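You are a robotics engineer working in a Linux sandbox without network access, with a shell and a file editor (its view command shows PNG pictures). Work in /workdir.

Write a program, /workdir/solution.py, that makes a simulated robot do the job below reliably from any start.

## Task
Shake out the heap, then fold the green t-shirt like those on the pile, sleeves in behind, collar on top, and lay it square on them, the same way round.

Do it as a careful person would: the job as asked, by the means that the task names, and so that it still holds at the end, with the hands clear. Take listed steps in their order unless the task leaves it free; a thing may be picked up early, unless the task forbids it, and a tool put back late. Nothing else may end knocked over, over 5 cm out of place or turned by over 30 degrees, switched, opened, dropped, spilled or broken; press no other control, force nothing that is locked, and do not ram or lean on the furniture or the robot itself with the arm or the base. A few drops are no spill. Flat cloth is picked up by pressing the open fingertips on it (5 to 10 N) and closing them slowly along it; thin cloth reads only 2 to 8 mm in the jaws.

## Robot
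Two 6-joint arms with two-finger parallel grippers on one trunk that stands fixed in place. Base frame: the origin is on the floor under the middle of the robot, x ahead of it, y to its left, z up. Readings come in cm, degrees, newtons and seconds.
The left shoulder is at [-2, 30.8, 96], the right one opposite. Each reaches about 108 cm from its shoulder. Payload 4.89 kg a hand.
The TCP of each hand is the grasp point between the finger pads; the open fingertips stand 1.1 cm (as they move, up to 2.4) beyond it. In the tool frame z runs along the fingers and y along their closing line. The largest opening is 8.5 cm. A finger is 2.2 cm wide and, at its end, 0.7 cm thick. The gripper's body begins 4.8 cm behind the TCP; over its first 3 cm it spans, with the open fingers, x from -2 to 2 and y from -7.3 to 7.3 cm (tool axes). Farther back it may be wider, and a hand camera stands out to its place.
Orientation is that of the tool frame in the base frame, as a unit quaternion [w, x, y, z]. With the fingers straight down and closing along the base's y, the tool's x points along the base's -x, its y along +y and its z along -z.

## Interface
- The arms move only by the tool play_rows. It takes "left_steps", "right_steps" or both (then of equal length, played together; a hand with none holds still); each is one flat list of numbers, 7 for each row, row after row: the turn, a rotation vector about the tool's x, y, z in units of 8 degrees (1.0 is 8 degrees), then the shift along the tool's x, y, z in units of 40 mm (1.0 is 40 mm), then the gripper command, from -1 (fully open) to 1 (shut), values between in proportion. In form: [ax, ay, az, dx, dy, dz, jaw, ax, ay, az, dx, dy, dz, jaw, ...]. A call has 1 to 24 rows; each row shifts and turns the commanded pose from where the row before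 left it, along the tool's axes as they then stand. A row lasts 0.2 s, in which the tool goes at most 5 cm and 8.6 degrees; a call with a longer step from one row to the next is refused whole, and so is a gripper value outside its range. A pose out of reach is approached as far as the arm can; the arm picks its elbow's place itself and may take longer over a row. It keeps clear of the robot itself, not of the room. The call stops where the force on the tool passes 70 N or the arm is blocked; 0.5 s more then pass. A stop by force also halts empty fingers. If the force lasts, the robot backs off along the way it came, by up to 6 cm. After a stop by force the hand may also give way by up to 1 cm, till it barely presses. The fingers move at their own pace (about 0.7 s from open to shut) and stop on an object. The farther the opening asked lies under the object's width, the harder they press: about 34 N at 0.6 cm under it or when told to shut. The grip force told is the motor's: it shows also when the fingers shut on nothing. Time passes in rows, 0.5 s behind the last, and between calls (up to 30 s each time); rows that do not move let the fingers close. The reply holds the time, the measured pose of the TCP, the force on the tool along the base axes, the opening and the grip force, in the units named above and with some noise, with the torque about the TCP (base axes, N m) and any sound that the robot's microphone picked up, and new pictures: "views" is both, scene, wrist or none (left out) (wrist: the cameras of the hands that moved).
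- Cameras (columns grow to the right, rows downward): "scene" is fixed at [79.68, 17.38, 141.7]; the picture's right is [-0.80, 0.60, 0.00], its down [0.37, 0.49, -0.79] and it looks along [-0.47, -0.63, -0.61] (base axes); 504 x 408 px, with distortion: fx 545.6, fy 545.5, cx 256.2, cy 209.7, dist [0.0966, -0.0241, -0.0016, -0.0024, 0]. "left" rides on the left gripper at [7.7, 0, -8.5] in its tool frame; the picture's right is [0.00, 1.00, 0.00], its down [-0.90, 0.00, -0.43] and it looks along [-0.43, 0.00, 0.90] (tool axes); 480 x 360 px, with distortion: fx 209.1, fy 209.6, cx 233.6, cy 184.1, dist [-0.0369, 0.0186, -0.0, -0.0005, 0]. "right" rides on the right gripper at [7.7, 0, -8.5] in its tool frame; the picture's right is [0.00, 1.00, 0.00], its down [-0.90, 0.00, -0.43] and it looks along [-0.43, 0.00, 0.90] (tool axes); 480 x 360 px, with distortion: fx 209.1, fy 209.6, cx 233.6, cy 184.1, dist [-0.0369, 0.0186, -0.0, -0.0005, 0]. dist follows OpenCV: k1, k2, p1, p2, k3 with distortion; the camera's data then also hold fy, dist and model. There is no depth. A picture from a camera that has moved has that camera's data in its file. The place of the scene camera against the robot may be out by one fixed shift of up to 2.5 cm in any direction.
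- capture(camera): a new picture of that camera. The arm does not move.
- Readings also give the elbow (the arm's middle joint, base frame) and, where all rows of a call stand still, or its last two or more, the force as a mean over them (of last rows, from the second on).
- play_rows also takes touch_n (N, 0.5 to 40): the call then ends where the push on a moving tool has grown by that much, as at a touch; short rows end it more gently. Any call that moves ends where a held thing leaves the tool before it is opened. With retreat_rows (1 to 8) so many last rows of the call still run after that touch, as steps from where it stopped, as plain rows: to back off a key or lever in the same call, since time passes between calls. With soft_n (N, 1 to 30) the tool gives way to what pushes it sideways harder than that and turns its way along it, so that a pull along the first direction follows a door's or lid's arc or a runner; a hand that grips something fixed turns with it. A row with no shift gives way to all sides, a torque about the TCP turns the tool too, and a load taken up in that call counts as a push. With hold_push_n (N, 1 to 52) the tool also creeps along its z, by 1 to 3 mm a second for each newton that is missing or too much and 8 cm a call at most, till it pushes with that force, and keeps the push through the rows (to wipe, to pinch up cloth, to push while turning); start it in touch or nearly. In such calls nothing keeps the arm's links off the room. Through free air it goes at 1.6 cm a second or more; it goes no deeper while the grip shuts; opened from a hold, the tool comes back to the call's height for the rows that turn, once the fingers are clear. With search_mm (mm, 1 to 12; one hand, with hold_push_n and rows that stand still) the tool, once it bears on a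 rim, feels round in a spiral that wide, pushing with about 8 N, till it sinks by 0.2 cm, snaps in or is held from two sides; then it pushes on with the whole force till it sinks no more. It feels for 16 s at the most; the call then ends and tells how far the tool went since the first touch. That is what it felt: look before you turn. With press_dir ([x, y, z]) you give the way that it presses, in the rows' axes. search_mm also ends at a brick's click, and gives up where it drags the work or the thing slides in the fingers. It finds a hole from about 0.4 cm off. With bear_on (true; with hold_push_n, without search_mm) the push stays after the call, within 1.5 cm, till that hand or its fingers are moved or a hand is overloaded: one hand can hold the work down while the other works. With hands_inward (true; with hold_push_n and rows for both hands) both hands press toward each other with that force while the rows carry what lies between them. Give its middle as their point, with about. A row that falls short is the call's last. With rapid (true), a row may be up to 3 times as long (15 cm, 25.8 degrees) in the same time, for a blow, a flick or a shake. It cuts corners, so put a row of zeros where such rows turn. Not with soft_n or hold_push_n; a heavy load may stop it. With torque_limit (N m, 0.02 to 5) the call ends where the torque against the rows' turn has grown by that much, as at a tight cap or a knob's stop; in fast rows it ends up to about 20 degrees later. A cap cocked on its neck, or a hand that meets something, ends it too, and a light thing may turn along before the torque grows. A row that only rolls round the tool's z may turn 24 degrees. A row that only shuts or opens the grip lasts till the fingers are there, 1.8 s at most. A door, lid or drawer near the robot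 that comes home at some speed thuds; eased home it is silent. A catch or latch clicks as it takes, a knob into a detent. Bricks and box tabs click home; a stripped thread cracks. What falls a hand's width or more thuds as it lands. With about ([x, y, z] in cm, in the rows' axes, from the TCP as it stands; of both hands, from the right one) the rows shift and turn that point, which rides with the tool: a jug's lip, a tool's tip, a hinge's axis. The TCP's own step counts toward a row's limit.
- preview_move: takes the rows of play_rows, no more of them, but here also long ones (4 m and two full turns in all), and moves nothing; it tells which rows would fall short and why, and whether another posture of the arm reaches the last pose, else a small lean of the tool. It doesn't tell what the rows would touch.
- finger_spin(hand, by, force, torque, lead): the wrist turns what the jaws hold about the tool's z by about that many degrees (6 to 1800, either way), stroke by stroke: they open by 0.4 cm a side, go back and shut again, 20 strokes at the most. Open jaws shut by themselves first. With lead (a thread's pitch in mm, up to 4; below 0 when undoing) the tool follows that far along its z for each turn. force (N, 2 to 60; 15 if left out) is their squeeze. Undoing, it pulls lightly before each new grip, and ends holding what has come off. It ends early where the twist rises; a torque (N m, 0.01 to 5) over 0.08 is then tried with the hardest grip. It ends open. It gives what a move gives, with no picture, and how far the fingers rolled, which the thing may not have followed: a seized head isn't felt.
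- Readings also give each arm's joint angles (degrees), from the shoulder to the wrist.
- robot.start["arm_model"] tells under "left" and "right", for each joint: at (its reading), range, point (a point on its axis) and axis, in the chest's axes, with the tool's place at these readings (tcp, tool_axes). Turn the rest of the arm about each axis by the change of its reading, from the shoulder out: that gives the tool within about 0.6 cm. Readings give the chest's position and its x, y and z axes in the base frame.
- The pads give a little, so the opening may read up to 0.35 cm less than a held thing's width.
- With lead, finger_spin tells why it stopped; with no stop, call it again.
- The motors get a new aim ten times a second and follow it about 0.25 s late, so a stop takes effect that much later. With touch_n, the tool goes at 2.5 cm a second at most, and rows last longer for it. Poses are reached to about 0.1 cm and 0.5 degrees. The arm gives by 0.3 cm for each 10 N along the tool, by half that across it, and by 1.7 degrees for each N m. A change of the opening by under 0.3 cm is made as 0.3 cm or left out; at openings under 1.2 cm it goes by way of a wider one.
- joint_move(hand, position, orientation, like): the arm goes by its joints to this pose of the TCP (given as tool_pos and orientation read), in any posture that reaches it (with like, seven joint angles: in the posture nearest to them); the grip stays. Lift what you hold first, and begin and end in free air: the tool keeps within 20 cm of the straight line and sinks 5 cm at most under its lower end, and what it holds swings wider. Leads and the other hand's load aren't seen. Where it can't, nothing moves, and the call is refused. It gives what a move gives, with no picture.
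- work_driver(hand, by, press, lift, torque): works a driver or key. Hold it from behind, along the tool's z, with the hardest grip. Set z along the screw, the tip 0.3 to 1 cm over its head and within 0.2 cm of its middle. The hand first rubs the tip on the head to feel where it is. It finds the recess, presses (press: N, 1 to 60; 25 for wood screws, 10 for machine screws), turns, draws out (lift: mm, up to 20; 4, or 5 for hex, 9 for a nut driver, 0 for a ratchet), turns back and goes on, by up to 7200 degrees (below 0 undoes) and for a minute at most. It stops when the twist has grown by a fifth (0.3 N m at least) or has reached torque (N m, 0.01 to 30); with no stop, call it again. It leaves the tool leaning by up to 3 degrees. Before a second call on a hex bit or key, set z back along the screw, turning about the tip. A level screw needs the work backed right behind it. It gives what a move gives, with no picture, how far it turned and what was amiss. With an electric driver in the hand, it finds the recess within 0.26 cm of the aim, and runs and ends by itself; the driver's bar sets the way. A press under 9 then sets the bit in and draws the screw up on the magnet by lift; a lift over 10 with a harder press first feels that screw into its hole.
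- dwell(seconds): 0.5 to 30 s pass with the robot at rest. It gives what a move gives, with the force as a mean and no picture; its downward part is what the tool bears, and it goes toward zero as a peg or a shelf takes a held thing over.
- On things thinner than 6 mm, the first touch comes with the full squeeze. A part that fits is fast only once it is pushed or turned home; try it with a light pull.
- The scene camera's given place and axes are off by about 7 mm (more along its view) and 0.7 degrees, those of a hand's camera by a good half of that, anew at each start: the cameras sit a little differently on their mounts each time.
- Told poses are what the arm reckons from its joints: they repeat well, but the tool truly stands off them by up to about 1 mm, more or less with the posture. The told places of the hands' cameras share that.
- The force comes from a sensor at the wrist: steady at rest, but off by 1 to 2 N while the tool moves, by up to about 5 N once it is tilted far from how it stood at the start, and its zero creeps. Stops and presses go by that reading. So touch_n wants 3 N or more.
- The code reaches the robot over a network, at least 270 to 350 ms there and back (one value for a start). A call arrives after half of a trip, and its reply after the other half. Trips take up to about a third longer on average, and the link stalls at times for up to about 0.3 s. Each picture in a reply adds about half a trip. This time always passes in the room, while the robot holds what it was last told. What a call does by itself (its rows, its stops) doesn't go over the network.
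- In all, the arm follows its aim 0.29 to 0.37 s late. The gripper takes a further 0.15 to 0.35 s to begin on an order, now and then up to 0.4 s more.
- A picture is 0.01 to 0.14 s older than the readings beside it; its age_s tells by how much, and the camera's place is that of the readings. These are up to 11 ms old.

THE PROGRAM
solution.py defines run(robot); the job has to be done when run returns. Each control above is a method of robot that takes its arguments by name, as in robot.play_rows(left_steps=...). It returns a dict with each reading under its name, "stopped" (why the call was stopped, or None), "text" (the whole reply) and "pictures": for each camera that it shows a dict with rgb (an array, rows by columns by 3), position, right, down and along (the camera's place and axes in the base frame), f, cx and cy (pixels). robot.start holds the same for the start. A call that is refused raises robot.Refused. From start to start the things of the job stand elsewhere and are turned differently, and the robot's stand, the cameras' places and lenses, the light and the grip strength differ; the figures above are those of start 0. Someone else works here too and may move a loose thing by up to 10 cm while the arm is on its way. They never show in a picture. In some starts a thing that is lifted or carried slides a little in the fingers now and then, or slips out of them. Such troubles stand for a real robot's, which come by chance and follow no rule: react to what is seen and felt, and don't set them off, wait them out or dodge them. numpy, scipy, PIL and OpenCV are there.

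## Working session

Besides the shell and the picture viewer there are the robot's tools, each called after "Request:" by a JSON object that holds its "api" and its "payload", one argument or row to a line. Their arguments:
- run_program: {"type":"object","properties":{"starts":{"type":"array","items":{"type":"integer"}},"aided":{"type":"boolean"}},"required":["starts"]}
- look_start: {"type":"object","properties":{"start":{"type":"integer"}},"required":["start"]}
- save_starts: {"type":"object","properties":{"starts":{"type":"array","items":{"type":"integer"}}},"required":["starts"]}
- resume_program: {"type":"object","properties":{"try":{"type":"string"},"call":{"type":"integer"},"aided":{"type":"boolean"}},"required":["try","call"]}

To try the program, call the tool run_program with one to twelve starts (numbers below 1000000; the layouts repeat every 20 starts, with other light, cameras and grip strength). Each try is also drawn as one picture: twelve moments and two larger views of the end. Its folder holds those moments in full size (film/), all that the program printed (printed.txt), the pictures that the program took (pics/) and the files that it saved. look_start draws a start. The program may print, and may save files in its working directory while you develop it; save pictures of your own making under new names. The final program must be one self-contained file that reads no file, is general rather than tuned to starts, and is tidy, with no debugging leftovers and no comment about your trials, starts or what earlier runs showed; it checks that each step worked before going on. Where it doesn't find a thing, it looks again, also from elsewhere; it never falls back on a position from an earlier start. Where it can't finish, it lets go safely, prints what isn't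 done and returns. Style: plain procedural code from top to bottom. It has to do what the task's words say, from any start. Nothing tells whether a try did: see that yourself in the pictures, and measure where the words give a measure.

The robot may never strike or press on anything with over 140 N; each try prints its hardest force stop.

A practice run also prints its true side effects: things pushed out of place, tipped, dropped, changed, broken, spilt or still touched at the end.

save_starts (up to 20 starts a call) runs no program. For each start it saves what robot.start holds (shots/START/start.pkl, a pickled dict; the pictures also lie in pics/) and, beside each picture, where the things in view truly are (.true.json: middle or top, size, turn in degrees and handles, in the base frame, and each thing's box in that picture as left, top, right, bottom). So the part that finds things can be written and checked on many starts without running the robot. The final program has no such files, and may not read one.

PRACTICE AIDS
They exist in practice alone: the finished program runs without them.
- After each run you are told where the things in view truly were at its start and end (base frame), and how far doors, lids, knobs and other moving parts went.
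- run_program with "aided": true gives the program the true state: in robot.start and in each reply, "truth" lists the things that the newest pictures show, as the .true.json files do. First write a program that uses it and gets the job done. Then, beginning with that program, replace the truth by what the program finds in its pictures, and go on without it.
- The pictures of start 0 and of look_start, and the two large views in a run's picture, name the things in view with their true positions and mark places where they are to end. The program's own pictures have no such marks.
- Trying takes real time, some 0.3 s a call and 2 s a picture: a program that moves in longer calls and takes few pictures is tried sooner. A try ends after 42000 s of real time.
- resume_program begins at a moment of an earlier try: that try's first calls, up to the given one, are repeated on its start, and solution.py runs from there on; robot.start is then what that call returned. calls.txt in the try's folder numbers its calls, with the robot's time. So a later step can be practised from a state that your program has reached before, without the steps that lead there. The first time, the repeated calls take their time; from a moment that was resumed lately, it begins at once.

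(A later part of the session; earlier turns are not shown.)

```bash
cd /workdir && wc -l src/* && cat src/a_head.py src/b_vision.py
```

```text
   72 src/a_head.py
  226 src/b_vision.py
  231 src/c_motion.py
  157 src/d_pile.py
   23 src/dbg.py
  471 src/e_fold.py
 1180 total
"""Shake out a heaped t-shirt, fold it like the shirts on the pile and lay it on them.

Lengths are in cm and angles in degrees, in the robot's base frame.
"""
import cv2
import numpy as np
from scipy import ndimage, optimize
from scipy.spatial.transform import Rotation

HANDS = ('left', 'right')
SIDE = {'left': 1, 'right': -1}
ARM_BASE = {'left': np.array([6.0, 42.0, 96.0]), 'right': np.array([6.0, -42.0, 96.0])}
UP = np.array([0.0, 0.0, 1.0])
OPEN, SHUT = 8.5, 0.0
CAMERA = np.array([7.7, 0.0, -8.5])
TILT = 6    # a shirt that hangs by its side stays flat only while its collar end is the lower one
PATIENCE = 1400    # seconds after which the job is not begun afresh

# The ways in which a hand may swing and twist away from a wanted orientation to ease the arm.
SWINGS = Rotation.concatenate([
    Rotation.from_rotvec([(a, b, 0) for a in range(-90, 91, 3) for b in range(-90, 91, 3) if np.hypot(a, b) <= 95],
                         degrees=True) * Rotation.from_euler('z', twist, degrees=True)
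    for twist in (0, -12, 12, -25, 25)])
SWING_SIZES, SWINGS = np.degrees(SWINGS.magnitude()), SWINGS.as_matrix()

# Half the outline of the flat shirt, as (sideways, up) from the middle of the back of its neck.
OUTLINE = np.array([(0, 0), (4, 0.5), (7.6, 2.2), (9, 0.8), (21, -4.5), (37, -15.3), (29.7, -28), (24.7, -26)])
SLEEVE_TIP = np.array([37, -15.3])
SHIRT_LENGTH = 65.5
COLLAR_SEAM = np.array([(1.2 - 9.6 * np.cos(t), 8.5 * np.sin(t)) for t in np.linspace(-1.35, 1.35, 40)])
PRINT_TO_NECK, PRINT_SLANT = 21.5, 6.3
TABLE_SIZE = np.array([80.0, 153.0])    # its far edge and its left end stand against walls
BOARD_RIM = np.array([3.6, 3.5])    # how much longer and wider the board is than the shirts on it

# The map on which pictures are laid out, as seen from straight above.
CELL = 0.25
MAP_ORIGIN = np.array([10.0, -80.0])
MAP = MAP_ORIGIN + CELL * np.stack(np.mgrid[:460, :880], axis=-1)

now = {}    # the robot, its latest readings and the openings last asked of its jaws
room = {}   # what has been measured of the table and the pile


class Mishap(Exception):
    """A step did not work out."""


# ---------------------------------------------------------------- geometry

def toward(angle):
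    return np.array([np.cos(np.radians(angle)), np.sin(np.radians(angle))])


def angle_of(vector):
    return np.degrees(np.arctan2(vector[1], vector[0]))


def wrap(angle, around=0, period=360):
    return (angle - around + period / 2) % period - period / 2 + around


def frame(angle):
    return np.column_stack([toward(angle), toward(angle + 90)])


def unit(vector):
    return np.asarray(vector, float) / np.linalg.norm(vector)


def point(xy, z):
    return np.array([xy[0], xy[1], z], float)


# ---------------------------------------------------------------- seeing

def sample(picture, image, points):
    """The image's values where the points (rows x columns x 3) show; NaN where the hand hides them."""
    axes = np.array([picture['right'], picture['down'], picture['along']], np.float32)
    local = (points - np.array(picture['position'])).astype(np.float32) @ axes.T
    depth = np.maximum(local[..., 2], 0.1)
    x, y = np.clip(local[..., 0] / depth, -2, 2), np.clip(local[..., 1] / depth, -2, 2)
    k1, k2, p1, p2, k3 = picture['dist']
    r2 = x * x + y * y
    gain = 1 + r2 * (k1 + r2 * (k2 + r2 * k3))
    column = (x * gain + 2 * p1 * x * y + p2 * (r2 + 2 * x * x)) * picture['f'] + picture['cx']
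    row = (y * gain + p1 * (r2 + 2 * y * y) + 2 * p2 * x * y) * picture['fy'] + picture['cy']
    values = cv2.remap(image, column.astype(np.float32), row.astype(np.float32), cv2.INTER_LINEAR,
                       borderValue=np.nan)
    values[(y > 0.6) | ((y > 0.12) & (np.abs(x) > 0.33)) | (r2 > 2.5) | (depth < 5)] = np.nan
    return values


def green_image(picture):
    """About 1 on the green cloth and 0 elsewhere."""
    red, green, blue = cv2.split(np.log(cv2.GaussianBlur(picture['rgb'].astype(np.float32), (3, 3), 0) + 8))
    tint = green - 0.6 * red - 0.4 * blue
    tint[blue > green + 0.12] = 0
    return np.clip((tint - 0.03) / 0.31, 0, 1)


def level(z):
    return np.dstack([MAP, np.full(MAP.shape[:2], z)])


def green_map(picture, z):
    return sample(picture, green_image(picture), level(z))


def at(cells, places):
    """A map's values at these places."""
    return ndimage.map_coordinates(cells, np.moveaxis(places - MAP_ORIGIN, -1, 0) / CELL, order=1, mode='nearest')


def depth_in(mask):
    return ndimage.distance_transform_edt(mask) * CELL


def near(xy, radius):
    return np.linalg.norm(MAP - xy, axis=-1) < radius


def patches(mask):
    """The sizeable connected parts of a mask with their holes filled, the largest first."""
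    labels, _ = ndimage.label(cv2.morphologyEx(mask.astype(np.uint8), cv2.MORPH_OPEN, np.ones((3, 3))))
    areas = np.bincount(labels.ravel())[1:] * CELL ** 2
    return [ndimage.binary_fill_holes(labels == k + 1) for k in np.argsort(-areas) if areas[k] > 100]


def box_of(mask, near_angle=0):
    """Middle, angle, size (along that angle, across it) and fullness of the rectangle a patch forms."""
    points = MAP[mask]
    angle = wrap(cv2.minAreaRect(points.astype(np.float32))[2], near_angle, 90)
    for _ in range(2):
        local = points @ frame(angle)
        low, high = local.min(axis=0), local.max(axis=0)
        stations = np.linspace(0.8 * low[0] + 0.2 * high[0], 0.2 * low[0] + 0.8 * high[0], 12)
        cuts = [local[np.abs(local[:, 0] - station) < 0.5, 1] for station in stations]
        sides = np.array([(cut.min(), cut.max()) for cut in cuts])
        turn = np.degrees(np.arctan(np.polyfit(stations, sides.mean(axis=1), 1)[0]))
        angle += turn
    angle -= turn
    across = np.median(sides, axis=0)
    along = np.percentile(local[:, 0], [0.5, 99.5])
    size = np.array([along[1] - along[0], across[1] - across[0]]) + CELL
    middle = frame(angle) @ [along.mean(), across.mean()]
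    inside = (np.abs((points - middle) @ frame(angle)) < size / 2 + 1).all(axis=1)
    fullness = min(inside.sum() * CELL ** 2 / size.prod(), inside.mean())
    return {'middle': middle, 'angle': angle, 'size': size, 'fullness': fullness}


def within(box, margin):
    local = (MAP - box['middle']) @ frame(box['angle'])
    return (np.abs(local) < box['size'] / 2 + margin).all(axis=-1)


def table_edge(pictures, axis, inside, stretch):
    """Going down one axis from a place on the table, the first straight step in brightness."""
    places = np.arange(inside, inside - 75, -CELL)
    grid = np.meshgrid(places, np.arange(*stretch, 0.5), indexing='ij')
    points = np.dstack([grid[axis], grid[1 - axis], np.full(grid[0].shape, room['table'])])
    steps = []
    for picture in pictures:
        light = np.log(picture['rgb'].astype(np.float32).mean(axis=2) + 10)
        light[green_image(picture) > 0.4] = np.nan
        light = sample(picture, light, points)
        steps.append(light[6:] - light[:-6])
    steps = np.ma.masked_invalid(np.hstack(steps))
    strength = np.abs(np.ma.median(steps, axis=1).filled(0)) * (steps.count(axis=1) > 25)
    strength = ndimage.gaussian_filter1d(strength, 2)
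    if strength.max() < 0.08:
        raise Mishap('an edge of the table is not to be seen')
    first = np.argmax(strength > min(0.12, 0.5 * strength.max()))
    return places[3 + first + np.argmax(strength[first:first + 10])]


def shirt_patch(picture):
    """The loose shirt's patch on the table (None if there is none), and which cells were in view."""
    green = green_map(picture, room['table'] + 0.8)
    found = patches((green > 0.5) & ~within(room['pile'], 3))
    return (found[0] if found else None), np.isfinite(green)


def outermost(mask, middle, bias):
    """A place on the table just inside the patch's tip that is farthest from the middle, biased one way."""
    usable = (depth_in(mask) >= 1.3) & (MAP[..., 0] < 96)
    usable &= (MAP[..., 1] > room['right_edge'] + 2.5) & (MAP[..., 0] > max(room['near_edge'] + 2.5, 28))
    if not usable.any():
        raise Mishap('no part of the shirt can be pinched')
    places = MAP[usable]
    score = np.linalg.norm(places - middle, axis=1) + (places - middle) @ bias
    return places[near(places[np.argmax(score)], 3)[usable] & (score > score.max() - 0.8)].mean(axis=0)


def outline_points(side):
    """Points along the neck, both shoulders and one sleeve, and the outward normals there."""
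    corners = np.vstack([OUTLINE[4:0:-1] * (-1, 1), OUTLINE])
    points, normals = [], []
    for a, b in zip(corners, corners[1:]):
        count = int(np.ceil(np.linalg.norm(b - a)))
        points += [a + (b - a) * (k + 0.5) / count for k in range(count)]
        normals += [unit((a[1] - b[1], b[0] - a[0]))] * count
    return np.array(points)[:, ::-1] * (1, side), np.array(normals)[:, ::-1] * (1, side)


def fit_shoulders(mask, seen):
    """Neck, direction of the collar, side of the spread sleeve and the share of the outline that fits."""
    depth = depth_in(mask) - depth_in(~mask)
    coarse = np.where(mask, 1, -1 * seen)[::4, ::4].astype(np.float32)
    best = (-np.inf,)
    for side in (1, -1):
        points, normals = outline_points(side)
        for angle in range(0, 360, 5):
            kernel = np.zeros((91, 91), np.float32)
            for offset in (-2.5, -1.2, 1.2, 2.5):
                cells = np.rint((points + offset * normals) @ frame(angle).T).astype(int) + 45
                np.add.at(kernel, tuple(cells.T), -np.sign(offset))
            score = cv2.filter2D(coarse, -1, kernel, borderType=cv2.BORDER_CONSTANT)
            if score.max() > best[0]:
                best = (score.max(), MAP_ORIGIN + np.unravel_index(np.argmax(score), score.shape), angle, side)
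    _, neck, angle, side = best
    points = outline_points(side)[0]

    def misfit(guess):
        return at(depth, guess[:2] + points @ frame(guess[2]).T)

    result = optimize.least_squares(misfit, [*neck, angle], loss='cauchy', f_scale=0.5, diff_step=1e-3).x
    return result[:2], result[2], side, np.mean(np.abs(misfit(result)) < 1.2)


def print_on(picture, z, mask):
    """The area of the white print inside a patch, the print's middle and the line on which it stands upright."""
    green = np.nan_to_num(green_map(picture, z), nan=1)
    white = np.clip(1 - green / 0.7, 0, 1) * (depth_in(mask) > 2)
    if white.sum() < 100:
        return 0, None, None
    places, weights = MAP[white > 0], white[white > 0]
    shortest = np.linalg.eigh(np.cov(places.T, aweights=weights))[1][:, 0]
    return white.sum() * CELL ** 2, np.average(places, axis=0, weights=weights), angle_of(shortest) + PRINT_SLANT


def creases(picture, z):
    """How much darker the green cloth is at each cell than round about it."""
    light = np.log(picture['rgb'][..., 1].astype(np.float32) + 8)
    light[ndimage.minimum_filter(green_image(picture), 3) < 0.55] = np.nan
    light = sample(picture, light, level(z))
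    known = np.isfinite(light).astype(np.float32)
    fine, broad = (cv2.GaussianBlur(np.nan_to_num(light), (0, 0), blur) / (cv2.GaussianBlur(known, (0, 0), blur) + 1e-6)
                   for blur in (1, 4))
    return (broad - fine) * known


def fit_collar(dark, neck, angle, leeway):
    """The share of the collar's front seam that shows among the creases, and the neck's place that fits it best."""
    steps = np.arange(-leeway, leeway + CELL, CELL)
    necks = neck + np.stack(np.meshgrid(steps, steps, indexing='ij'), axis=-1).reshape(-1, 2)
    seams = at(dark, necks[:, None] + COLLAR_SEAM @ frame(angle).T)
    best = np.argmax(np.clip(seams, -0.02, 0.02).mean(axis=1))
    return np.mean(seams[best] > 0.008), necks[best]


def front_of(picture, z, mask):
    """The neck of the shirt in a patch and the way its collar points; None unless print and collar both show."""
    area, middle, upright = print_on(picture, z, mask)
    if area < 25:
        return None
    dark = creases(picture, z)
    fits = [(*fit_collar(dark, middle + PRINT_TO_NECK * toward(angle), angle, 3.5), angle)
            for angle in (upright, upright + 180)]
    share, neck, angle = max(fits, key=lambda fit: fit[0])
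    now['share'] = share, min(f[0] for f in fits), area    #DBG
    if share < 0.75:
        return None
    return neck, wrap(angle + wrap(angle_of(neck - middle) + 1.3 - angle) / 2)


def span(mask, origin, angle, axis, station):
    """In the frame at an origin and angle: where a patch begins and ends along one axis, at a station on the other."""
    local = (MAP[mask] - origin) @ frame(angle)
    band = local[np.abs(local[:, 1 - axis] - station) < 1, axis]
    if len(band) < 20:
        raise Mishap('the shirt does not lie where it was laid')
    return band.min(), band.max()


def lowest_tip(pictures, hold):
    """The lowest point of the cloth hanging from a hold, carved from several views; None if unseen."""
    x, y, z = np.meshgrid(np.arange(-22, 22, 0.5) + hold[0], np.arange(-22, 22, 0.5) + hold[1],
                          np.arange(room['table'] + 7, hold[2] - 40, 0.5), indexing='ij')
    points = np.stack([x, y, z], axis=-1).reshape(-1, x.shape[2], 3)
    solid = np.all([sample(p, green_image(p), points) > 0.5 for p in pictures], axis=0).reshape(x.shape)
    labels, _ = ndimage.label(solid, np.ones((3, 3, 3)))
    eye = np.mean([picture['position'] for picture in pictures], axis=0)
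    aloft = labels[solid & (z > eye[2])]    # what shows above the camera cannot be the pile
    if len(aloft) < 200:
        return None
    body = points.reshape(*x.shape, 3)[labels == np.argmax(np.bincount(aloft))]
    slope = (body[:, 2] - eye[2]) / np.maximum((body - eye)[:, :2] @ unit((hold - eye)[:2]), 1)
    return body[slope < slope.min() + 0.015].mean(axis=0)
```

```bash
cd /workdir && for f in src/*; do case $f in src/a_head.py|src/b_vision.py) ;; *) echo "#### $f"; wc -c $f;; esac; done; cat src/c_*.py src/d_*.py
```

```text
#### src/c_motion.py
10665 src/c_motion.py
#### src/d_pile.py
8949 src/d_pile.py
#### src/dbg.py
1099 src/dbg.py
#### src/e_fold.py
22643 src/e_fold.py

# ---------------------------------------------------------------- moving

def pose(hand):
    w, x, y, z = now['reading'][hand + '_orientation']
    return np.array(now['reading'][hand + '_tool_pos'], float), Rotation.from_quat([x, y, z, w]).as_matrix()


def tool(yaw, lean=0, lean_to=None):
    """Fingers down and closing square to the yaw, then swung out by the lean (toward the yaw by default)."""
    x, y = toward(yaw if lean_to is None else lean_to)
    swing = Rotation.from_rotvec([lean * y, -lean * x, 0], degrees=True)
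    return (swing * Rotation.from_euler('z', yaw, degrees=True)).as_matrix() @ np.diag([-1.0, 1.0, -1.0])


def bearing(hand, xy):
    return angle_of(np.asarray(xy)[:2] - ARM_BASE[hand][:2])


def posture(hand, position, tools):
    """For each of these orientations: the wrist's place, the arm's stretch, the wrist's bend and the hand's roll."""
    wrist = position - 24.2 * tools[:, :, 2] - ARM_BASE[hand]
    radius = np.maximum(np.hypot(wrist[:, 0], wrist[:, 1]), 13.3)
    swivel = np.arctan2(wrist[:, 1], wrist[:, 0]) + SIDE[hand] * np.arcsin(13.3 / radius)
    outward = np.column_stack([np.cos(swivel), np.sin(swivel), 0 * swivel])
    link = np.cross(tools[:, :, 2], np.cross(UP, outward))
    bend = np.maximum(np.linalg.norm(link, axis=1), 1e-6)
    link /= bend[:, None]
    forearm_end = wrist - 10 * link
    stretch = np.hypot((forearm_end * outward).sum(axis=1), forearm_end[:, 2])
    roll = np.degrees(np.arctan2(-(link * tools[:, :, 1]).sum(axis=1), -(link * tools[:, :, 0]).sum(axis=1)))
    return wrist, stretch, bend, roll


def strain(hand, position, tools):
    """By how much each of these orientations would take the arm past its limits; 0 where it is at ease."""
    wrist, stretch, bend, roll = posture(hand, position, tools)
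    rolled = posture(hand, pose(hand)[0], pose(hand)[1][None])[3]
    roll = np.abs(np.where(np.abs(roll - rolled) > 270, wrap(roll, rolled), roll))    # it cannot roll through its stop
    fingers, radius = tools[:, :, 2], np.hypot(wrist[:, 0], wrist[:, 1])
    floor = min(position[2] - 2.4, room['table'] + 6)
    camera = position + tools @ CAMERA
    knuckle = position - 8 * fingers + 7 * np.abs(tools[:, :, 1])
    farthest = np.max([camera + 3, knuckle, wrist + ARM_BASE[hand] + 5], axis=0)[:, :2]
    knuckle_z = position[2] - 6.5 * np.abs(tools[:, 2, 1]) - 7.5 * tools[:, 2, 2]
    excess = [stretch - 79.5, 21 - stretch, 19 - radius, (roll - 165) / 5, (0.45 - bend) * 30,
              floor + 3.5 - camera[:, 2], floor + 1.5 - knuckle_z, *(farthest + 1.5 - room['walls']).T]
    return np.maximum(excess, 0).sum(axis=0)


def eased(hand, position, wanted):
    """The pose at this position whose orientation is nearest to the wanted one and within reach."""
    if strain(hand, position, wanted[None])[0] == 0:
        return position, wanted
    options = SWINGS @ wanted
    return position, options[np.argmin(SWING_SIZES + 40 * strain(hand, position, options))]


def place(hand, xy, height, yaw, lean=0, lean_to=None):
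    return eased(hand, point(xy, room['table'] + height), tool(yaw, lean, lean_to))


def in_reach(hand, xy, height, yaw):
    position, orientation = place(hand, xy, height, yaw)
    return strain(hand, position, orientation[None])[0] < 0.5


def play(paths, views=None, **options):
    """Run each hand through its list of (position, orientation, opening), one row to each."""
    count = len(next(iter(paths.values())))
    for first in range(0, count, 24):
        steps = {}
        for hand, path in paths.items():
            position, orientation = path[first - 1][:2] if first else pose(hand)
            rows = []
            for next_position, next_orientation, opening in path[first:first + 24]:
                turn = Rotation.from_matrix(orientation.T @ next_orientation).as_rotvec(degrees=True)
                rows += [*turn / 8, *orientation.T @ (next_position - position) / 4, 1 - 2 * opening / OPEN]
                position, orientation = next_position, next_orientation
                now[hand] = opening
            steps[hand + '_steps'] = [float(value) for value in rows]
        if views and first + 24 >= count:
            steps['views'] = views
        now['reading'] = now['robot'].play_rows(**steps, **options)
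        stopped = now['reading']['stopped']
        if stopped and 'touch_n' in options:
            return
        if stopped: show('  STOP ' + stopped)    #DBG
        if stopped and 'other arm' not in stopped:    # an arm that keeps clear of the other may be near enough
            raise Mishap(stopped)
        for hand, path in paths.items():
            if np.linalg.norm(pose(hand)[0] - path[first:first + 24][-1][0]) > 4 and not options:
                raise Mishap(f'the {hand} hand fell short')


def move(step=4.0, turn=7.5, opening=None, **options):
    """Take the hands named together through their lists of poses, at most step cm to a row."""
    ways = {hand: [pose(hand)] + options.pop(hand) for hand in HANDS if hand in options}
    paths = {hand: [] for hand in ways}
    for leg in range(len(next(iter(ways.values()))) - 1):
        shifts = {hand: way[leg + 1][0] - way[leg][0] for hand, way in ways.items()}
        turns = {hand: Rotation.from_matrix(way[leg][1].T @ way[leg + 1][1]).as_rotvec(degrees=True)
                 for hand, way in ways.items()}
        count = int(np.ceil(max(1, *(np.linalg.norm(shift) / step for shift in shifts.values()),
                                *(np.linalg.norm(angle) / turn for angle in turns.values()))))
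        for hand, way in ways.items():
            position, orientation = way[leg]
            for share in np.arange(1, count + 1) / count:
                rolled = orientation @ Rotation.from_rotvec(turns[hand] * share, degrees=True).as_matrix()
                paths[hand].append((position + shifts[hand] * share, rolled, now[hand] if opening is None else opening))
    play(paths, **options)
    for hand, way in ways.items():    #DBG
        if np.linalg.norm(pose(hand)[0] - way[-1][0]) > 0.9 and 'touch_n' not in options: log('  short', hand, pose(hand)[0], way[-1][0])    #DBG


def gap(hand):
    return now['reading'][hand + '_finger_gap']


def squeeze(hand):
    return now['reading'][hand + '_grasp_force']


def holding(hand):
    return now[hand] == SHUT and gap(hand) > 0.08


def check_hold(hands):
    if not all(holding(hand) for hand in hands):
        raise Mishap('the cloth is not in the fingers')


def set_jaws(openings):
    play({hand: [(*pose(hand), opening)] for hand, opening in openings.items()})


def tighten(hands):
    """The jaws can come to rest on soft cloth with little force: ease them open and shut them again."""
    if any(gap(hand) > 1.1 for hand in hands):
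        set_jaws({hand: SHUT for hand in hands})
    for _ in range(2):
        slack = [hand for hand in hands if holding(hand) and squeeze(hand) < 8]
        if slack:
            show('slack')    #DBG
            set_jaws({hand: gap(hand) + 0.35 for hand in slack})
            set_jaws({hand: SHUT for hand in slack})


def pinch(spots, opening=4.5, height=0):
    """Pinch up the cloth at each hand's spot (place, yaw, lean, way of the lean) by pressing on it and closing."""
    for _ in range(2):
        ways = {}
        for hand, (xy, *stance) in spots.items():
            orientation = place(hand, xy, height + 2, *stance)[1]
            ways[hand] = [eased(hand, point(xy, room['table'] + height) - back * orientation[:, 2], orientation)
                          for back in (8, 3.3)]
        move(opening=opening, **ways)
        closing = [opening] * 4 + [0.6 * opening, SHUT, SHUT]
        play({hand: [(pose(hand)[0] + 0.06 * (k % 2 == 0) * pose(hand)[1][:, 0], pose(hand)[1], width)
                     for k, width in enumerate(closing)] for hand in spots}, hold_push_n=7)
        tighten(list(spots))
        show('pinched')    #DBG
        spots = {hand: spot for hand, spot in spots.items() if not holding(hand)}
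        if not spots:
            return
        set_jaws({hand: opening for hand in spots})
    raise Mishap('the fingers closed on nothing')


def release(hands, opening=2.5, drift=0):
    """Open the jaws a little and draw back; once clear of the cloth, drift away from the robot."""
    set_jaws({hand: opening for hand in hands})
    move(step=4.5, **{hand: [eased(hand, pose(hand)[0] - back * pose(hand)[1][:, 2] + (out, 0, 0), pose(hand)[1])
                             for back, out in ((1, 0), (2.5, 0), (5, 0.2 * drift), (8, 0.6 * drift), (11, drift))]
                      for hand in hands})


def shake(hands, stroke, times):
    paths = {}
    for hand in hands:
        position, orientation = pose(hand)
        paths[hand] = [(position - UP * drop, orientation, SHUT) for drop in (stroke, stroke, 0, 0)] * times
    play(paths, rapid=True)
    check_hold(hands)


def view_pose(hand, xy, height):
    """The pose that puts the hand's camera as nearly above a place as the arm allows."""
    homeward = unit(ARM_BASE[hand][:2] - xy)
    for back in range(0, 80, 2):
        eye = point(xy + back * homeward, room['table'] + height)
        orientation = tool(0, np.degrees(np.arctan2(xy[0] - eye[0], height)) - 10)
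        if strain(hand, eye - orientation @ CAMERA, orientation[None])[0] == 0:
            break
    return eye - orientation @ CAMERA, orientation


def snap(hand):
    return now['robot'].capture(camera=hand)['pictures'][hand]


def look(hand, xy, height):
    """A picture from above a place."""
    move(opening=OPEN, **{hand: [view_pose(hand, np.asarray(xy, float), height)]})
    return snap(hand)


def parked(hand):
    return place(hand, (48, 62 if hand == 'left' else min(-35, room['right_edge'] - 10)), 42, 0)


def park(hand):
    """Take a hand out of the way, untwisting its wrist first."""
    position = pose(hand)[0]
    if np.linalg.norm(position - parked(hand)[0]) > 2:
        halfway = (2 * position + parked(hand)[0]) / 3
        height = max(min(halfway[2], position[2]) - room['table'], 20)
        move(opening=OPEN, **{hand: [place(hand, halfway, height, bearing(hand, halfway)), parked(hand)]})


def feel(xy, z):
    """The height of what the left hand meets on its way down from z."""
    position, orientation = eased('left', point(xy, z), tool(0))
    move(left=[(position, orientation)])
    move(left=[(position - 22 * UP, orientation)], step=0.7, touch_n=4)
    if not now['reading']['stopped']:
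        raise Mishap('nothing was felt under the hand')
    position = pose('left')[0]
    show('felt')    #DBG
    move(left=[(position + 12 * UP, orientation)])
    return position[2] - 1.1 - 5 * abs(orientation[2, 1])

# ---------------------------------------------------------------- the table and the pile

def survey():
    """Find the pile and the heap, and measure the table and the pile."""
    for y in (10, 40, -15):
        pictures = []
        for x in (66, 44):
            move(**{hand: [view_pose(hand, np.array([x, y + 33 * SIDE[hand]]), 66)] for hand in HANDS})
            pictures += [snap(hand) for hand in HANDS]
        green = np.any([green_map(picture, room['table'] + 3) > 0.5 for picture in pictures], axis=0)
        boxes = [box_of(patch) for patch in patches(green)]
        if len(boxes) >= 2:
            break
    else:
        raise Mishap('the heap and the pile are not both in sight')
    pile, heap = sorted(boxes[:2], key=lambda box: -box['fullness'] * box['size'].prod())
    room['pile'], room['shirt'] = pile, heap['middle']
    room['pile_top'] = feel(pile['middle'], 95)
    room['table'] = feel(pile['middle'] + 29 * unit(heap['middle'] - pile['middle']), room['pile_top'] + 8)

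    x, y = heap['middle']
    room['right_edge'] = table_edge(pictures, 1, y + 15, (x - 35, x + 30))
    room['near_edge'] = table_edge(pictures, 0, x, (room['right_edge'] + 3, room['right_edge'] + 55))
    room['walls'] = TABLE_SIZE + (room['near_edge'], room['right_edge'])
    room['clear'] = y + 18
    room['pile'] = pile = measure_pile(pile)
    room['size'], room['home'] = pile['size'], np.array([*pile['middle'], pile['angle']])
    log('SURVEY', {k: v for k, v in room.items() if k != 'home'})    #DBG
    if not in_reach('right', work_pose()[:2] + (17, -13), 30, 90):
        raise Mishap('too little of the table is within reach of the right hand')


def measure_pile(expected):
    """The rectangle that the pile forms, its angle that of the collars, looked for near where it is expected."""
    middle = expected['middle']
    for height in (54, 68, 44):
        picture = look('left', middle, height)
        found = patches((green_map(picture, room['pile_top'] - 1) > 0.5) & (MAP[..., 1] > room['clear']))
        found = [patch for patch in found if patch.sum() * CELL ** 2 > 500]
        if found:
            patch = min(found, key=lambda patch: np.linalg.norm(MAP[patch].mean(axis=0) - middle))
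            front = front_of(picture, room['pile_top'], patch)
            box = box_of(patch, wrap(front[1], -50) if front else expected['angle'])
            log('  pile', box, front, now.get('share'), pile_truth())    #DBG
            sure = box['fullness'] > 0.88 and (front or 'home' in room)
            likely = height == 44 and np.abs(box['size'] - room.get('size', box['size'])).max() < 7
            if np.linalg.norm(box['middle'] - middle) < 12 and (sure or likely):
                return box
            middle = box['middle']
    raise Mishap('the pile is not where it was')


def pushes(start, end, slack, count=4):
    """For poses (x, y, angle) of the pile's board: the cost of sliding it from start to end in one arc
    (infinite if the left hand cannot), and the places (as x + iy) and headings of the pushing fingers.

    The board rubs on its four corners; the sum of that friction tells which side to push, and where."""
    start, end = start[..., None, :], end[..., None, :]
    origin, chord = start[..., 0] + 1j * start[..., 1], (end - start)[..., :2] @ [1, 1j]
    facing, turn = np.exp(1j * np.radians(start[..., 2])), 1j * np.radians((end - start)[..., 2] + 1e-3)
    half_length, half_width = (room['size'] + BOARD_RIM) / 2
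    corners = half_length * np.array([1, 1, -1, -1]) + 1j * half_width * np.array([1, -1, 1, -1])
    rubs = chord * turn / np.expm1(turn) / facing + turn * corners
    travel = np.abs(rubs).mean(axis=-1)
    rubs /= np.abs(rubs)
    force, moment = rubs.sum(axis=-1, keepdims=True), (corners.conj() * rubs).imag.sum(axis=-1, keepdims=True)
    quarter = np.rint(np.angle(force) * 2 / np.pi)
    force = force / 1j ** quarter + 1e-6
    depth, breadth = np.where(quarter % 2, half_width, half_length), np.where(quarter % 2, half_length, half_width)
    lever, slant = -(moment + depth * force.imag) / force.real, np.abs(np.angle(force, deg=True))

    turns = turn * np.linspace(0, 1, count)
    middles, facings = origin + chord * np.expm1(turns) / np.expm1(turn), facing * np.exp(turns)
    headings = facings * 1j ** quarter
    fingers = middles + headings * (-depth - 0.7 + 1j * np.clip(lever, 6 - breadth, breadth - 6))
    reach, upright = (np.abs(fingers - back * headings - complex(*ARM_BASE['left'][:2])) for back in (5, 1.4))
    rim = middles[..., None] + facings[..., None] * corners
    walls = room['walls'] - max(2 - 2 * slack, -0.5)
    possible = (slant < 20 + 6 * slack) & (np.abs(lever) < breadth - 4 + 2 * slack)
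    possible = possible & (reach > max(35 - 3 * slack, 31)) & (reach < 86 + 4 * slack)
    possible &= np.minimum(reach, upright) < min(86 + 2.5 * slack, 90.7)
    for extent in (rim + 1 + 1j, fingers[..., None] + 9 + 9j, (fingers - 13 * headings)[..., None] + 3 + 3j):
        possible &= (extent.real.max(axis=-1) < walls[0]) & (extent.imag.max(axis=-1) < walls[1])
    possible &= rim.real.min(axis=-1) > room['near_edge'] - 1 - 3.5 * slack
    possible &= (rim.imag.min(axis=-1) > room['clear'] - 2 * slack) & (fingers.imag > room['clear'] + 5)
    return np.where(possible.all(axis=-1), travel + 0.5 * slant[..., 0], np.inf), fingers, np.angle(headings, deg=True)


def next_stop(here, goal):
    """The board's pose after the first of the fewest pushes that take it to the goal; None if there are none.
    Later pushes are planned with more margin than the first, as the board never stops just where it should."""
    nudges = np.mgrid[-1:2, -1:2, -1:2].reshape(3, -1).T
    low, high = min(here[2], goal[2], -90) - 30, max(here[2], goal[2], 20) + 26
    for slack in (0, 0.5, 1, 1.5):
        stops = goal + nudges * (1, 1, 3)
        cost = pushes(here, stops, slack + 1)[0] + 8 * np.abs(nudges).sum(axis=1)
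        if np.isinf(cost.min()):
            stops = np.mgrid[36:90:3, -10:105:3, low:high:10].reshape(3, -1).T
            first, last = pushes(here, stops, slack + 0.7)[0], pushes(stops, goal, slack)[0]
            cost = first + last
        if np.isinf(cost.min()):
            after, before = (np.flatnonzero(np.isfinite(leg)) for leg in (first, last))
            after, before = after[::len(after) // 400 + 1], before[::len(before) // 400 + 1]
            rest = pushes(stops[after, None], stops[before], slack)[0] + last[before]
            cost[after] = first[after] + rest.min(axis=1, initial=np.inf)
        if np.isfinite(cost.min()):
            return stops[np.argmin(cost)]
    return None


def push(here, stop):
    """Push the board from one pose to another with the left hand's open fingers against its rim.
    Gives the pose in which it should then be."""
    _, places, headings = pushes(here, stop, 0, 12)
    places = np.column_stack([places.real, places.imag])
    bearings = np.array([bearing('left', xy) for xy in places])
    yaws = wrap(headings + 180 * (np.abs(wrap(headings - bearings)).max() > 155), bearings)
    half_yaws = (yaws + bearings) / 2    # by way of these the wrist does not roll against its stop

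    def finger(k, back, height):    # the hand leans back from the pile as far as the arm reaches
        position = point(places[k] - back * toward(headings[k]), room['table'] + height)
        options = np.array([tool(yaws[k], lean, headings[k]) for lean in (10, 5, 0, -5)])
        return position, options[np.argmin(np.maximum(posture('left', position, options)[1], 79))]

    above = [place('left', finger(0, 3.5, 0)[0], 30, half_yaws[0]), eased('left', *finger(0, 3.5, 14))]
    move(opening=OPEN, left=above + [finger(0, 3.5, 8.5)])
    move(step=0.7, touch_n=8, left=[finger(0, 3.5, 1.35)])
    show('down')    #DBG
    if pose('left')[0][2] > room['table'] + 1.8:
        move(left=above[::-1])
        return here
    move(step=2.2, left=[finger(k, 0, 1.35) for k in range(12)])
    show('pushed')    #DBG
    move(left=[finger(-1, 3, 2.7), eased('left', *finger(-1, 3, 14)), place('left', places[-1], 30, half_yaws[-1])])
    return stop


def slide_pile(goal, tolerance):
    """Slide the pile on its board to a pose (x, y, angle). Tells if it got there, or near enough."""
    for attempt in range(9):
        here = np.array([*room['pile']['middle'], room['pile']['angle']])
        miss = (np.abs(here - goal) / tolerance).max()
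        if miss < 1:
            return True
        stop = next_stop(here, np.asarray(goal, float))
        log('PUSH from', here, 'to', np.asarray(goal, float), 'via', stop)    #DBG
        if stop is None or attempt == 8:
            return miss < 1.7
        if miss < 1.6 and np.abs(stop - goal).max() > 3.5:    # not worth a detour
            return True
        stop = push(here, stop)
        room['pile'] = measure_pile({'middle': stop[:2], 'angle': stop[2]})


def find_pile():
    room['pile'] = measure_pile(room['pile'])
```

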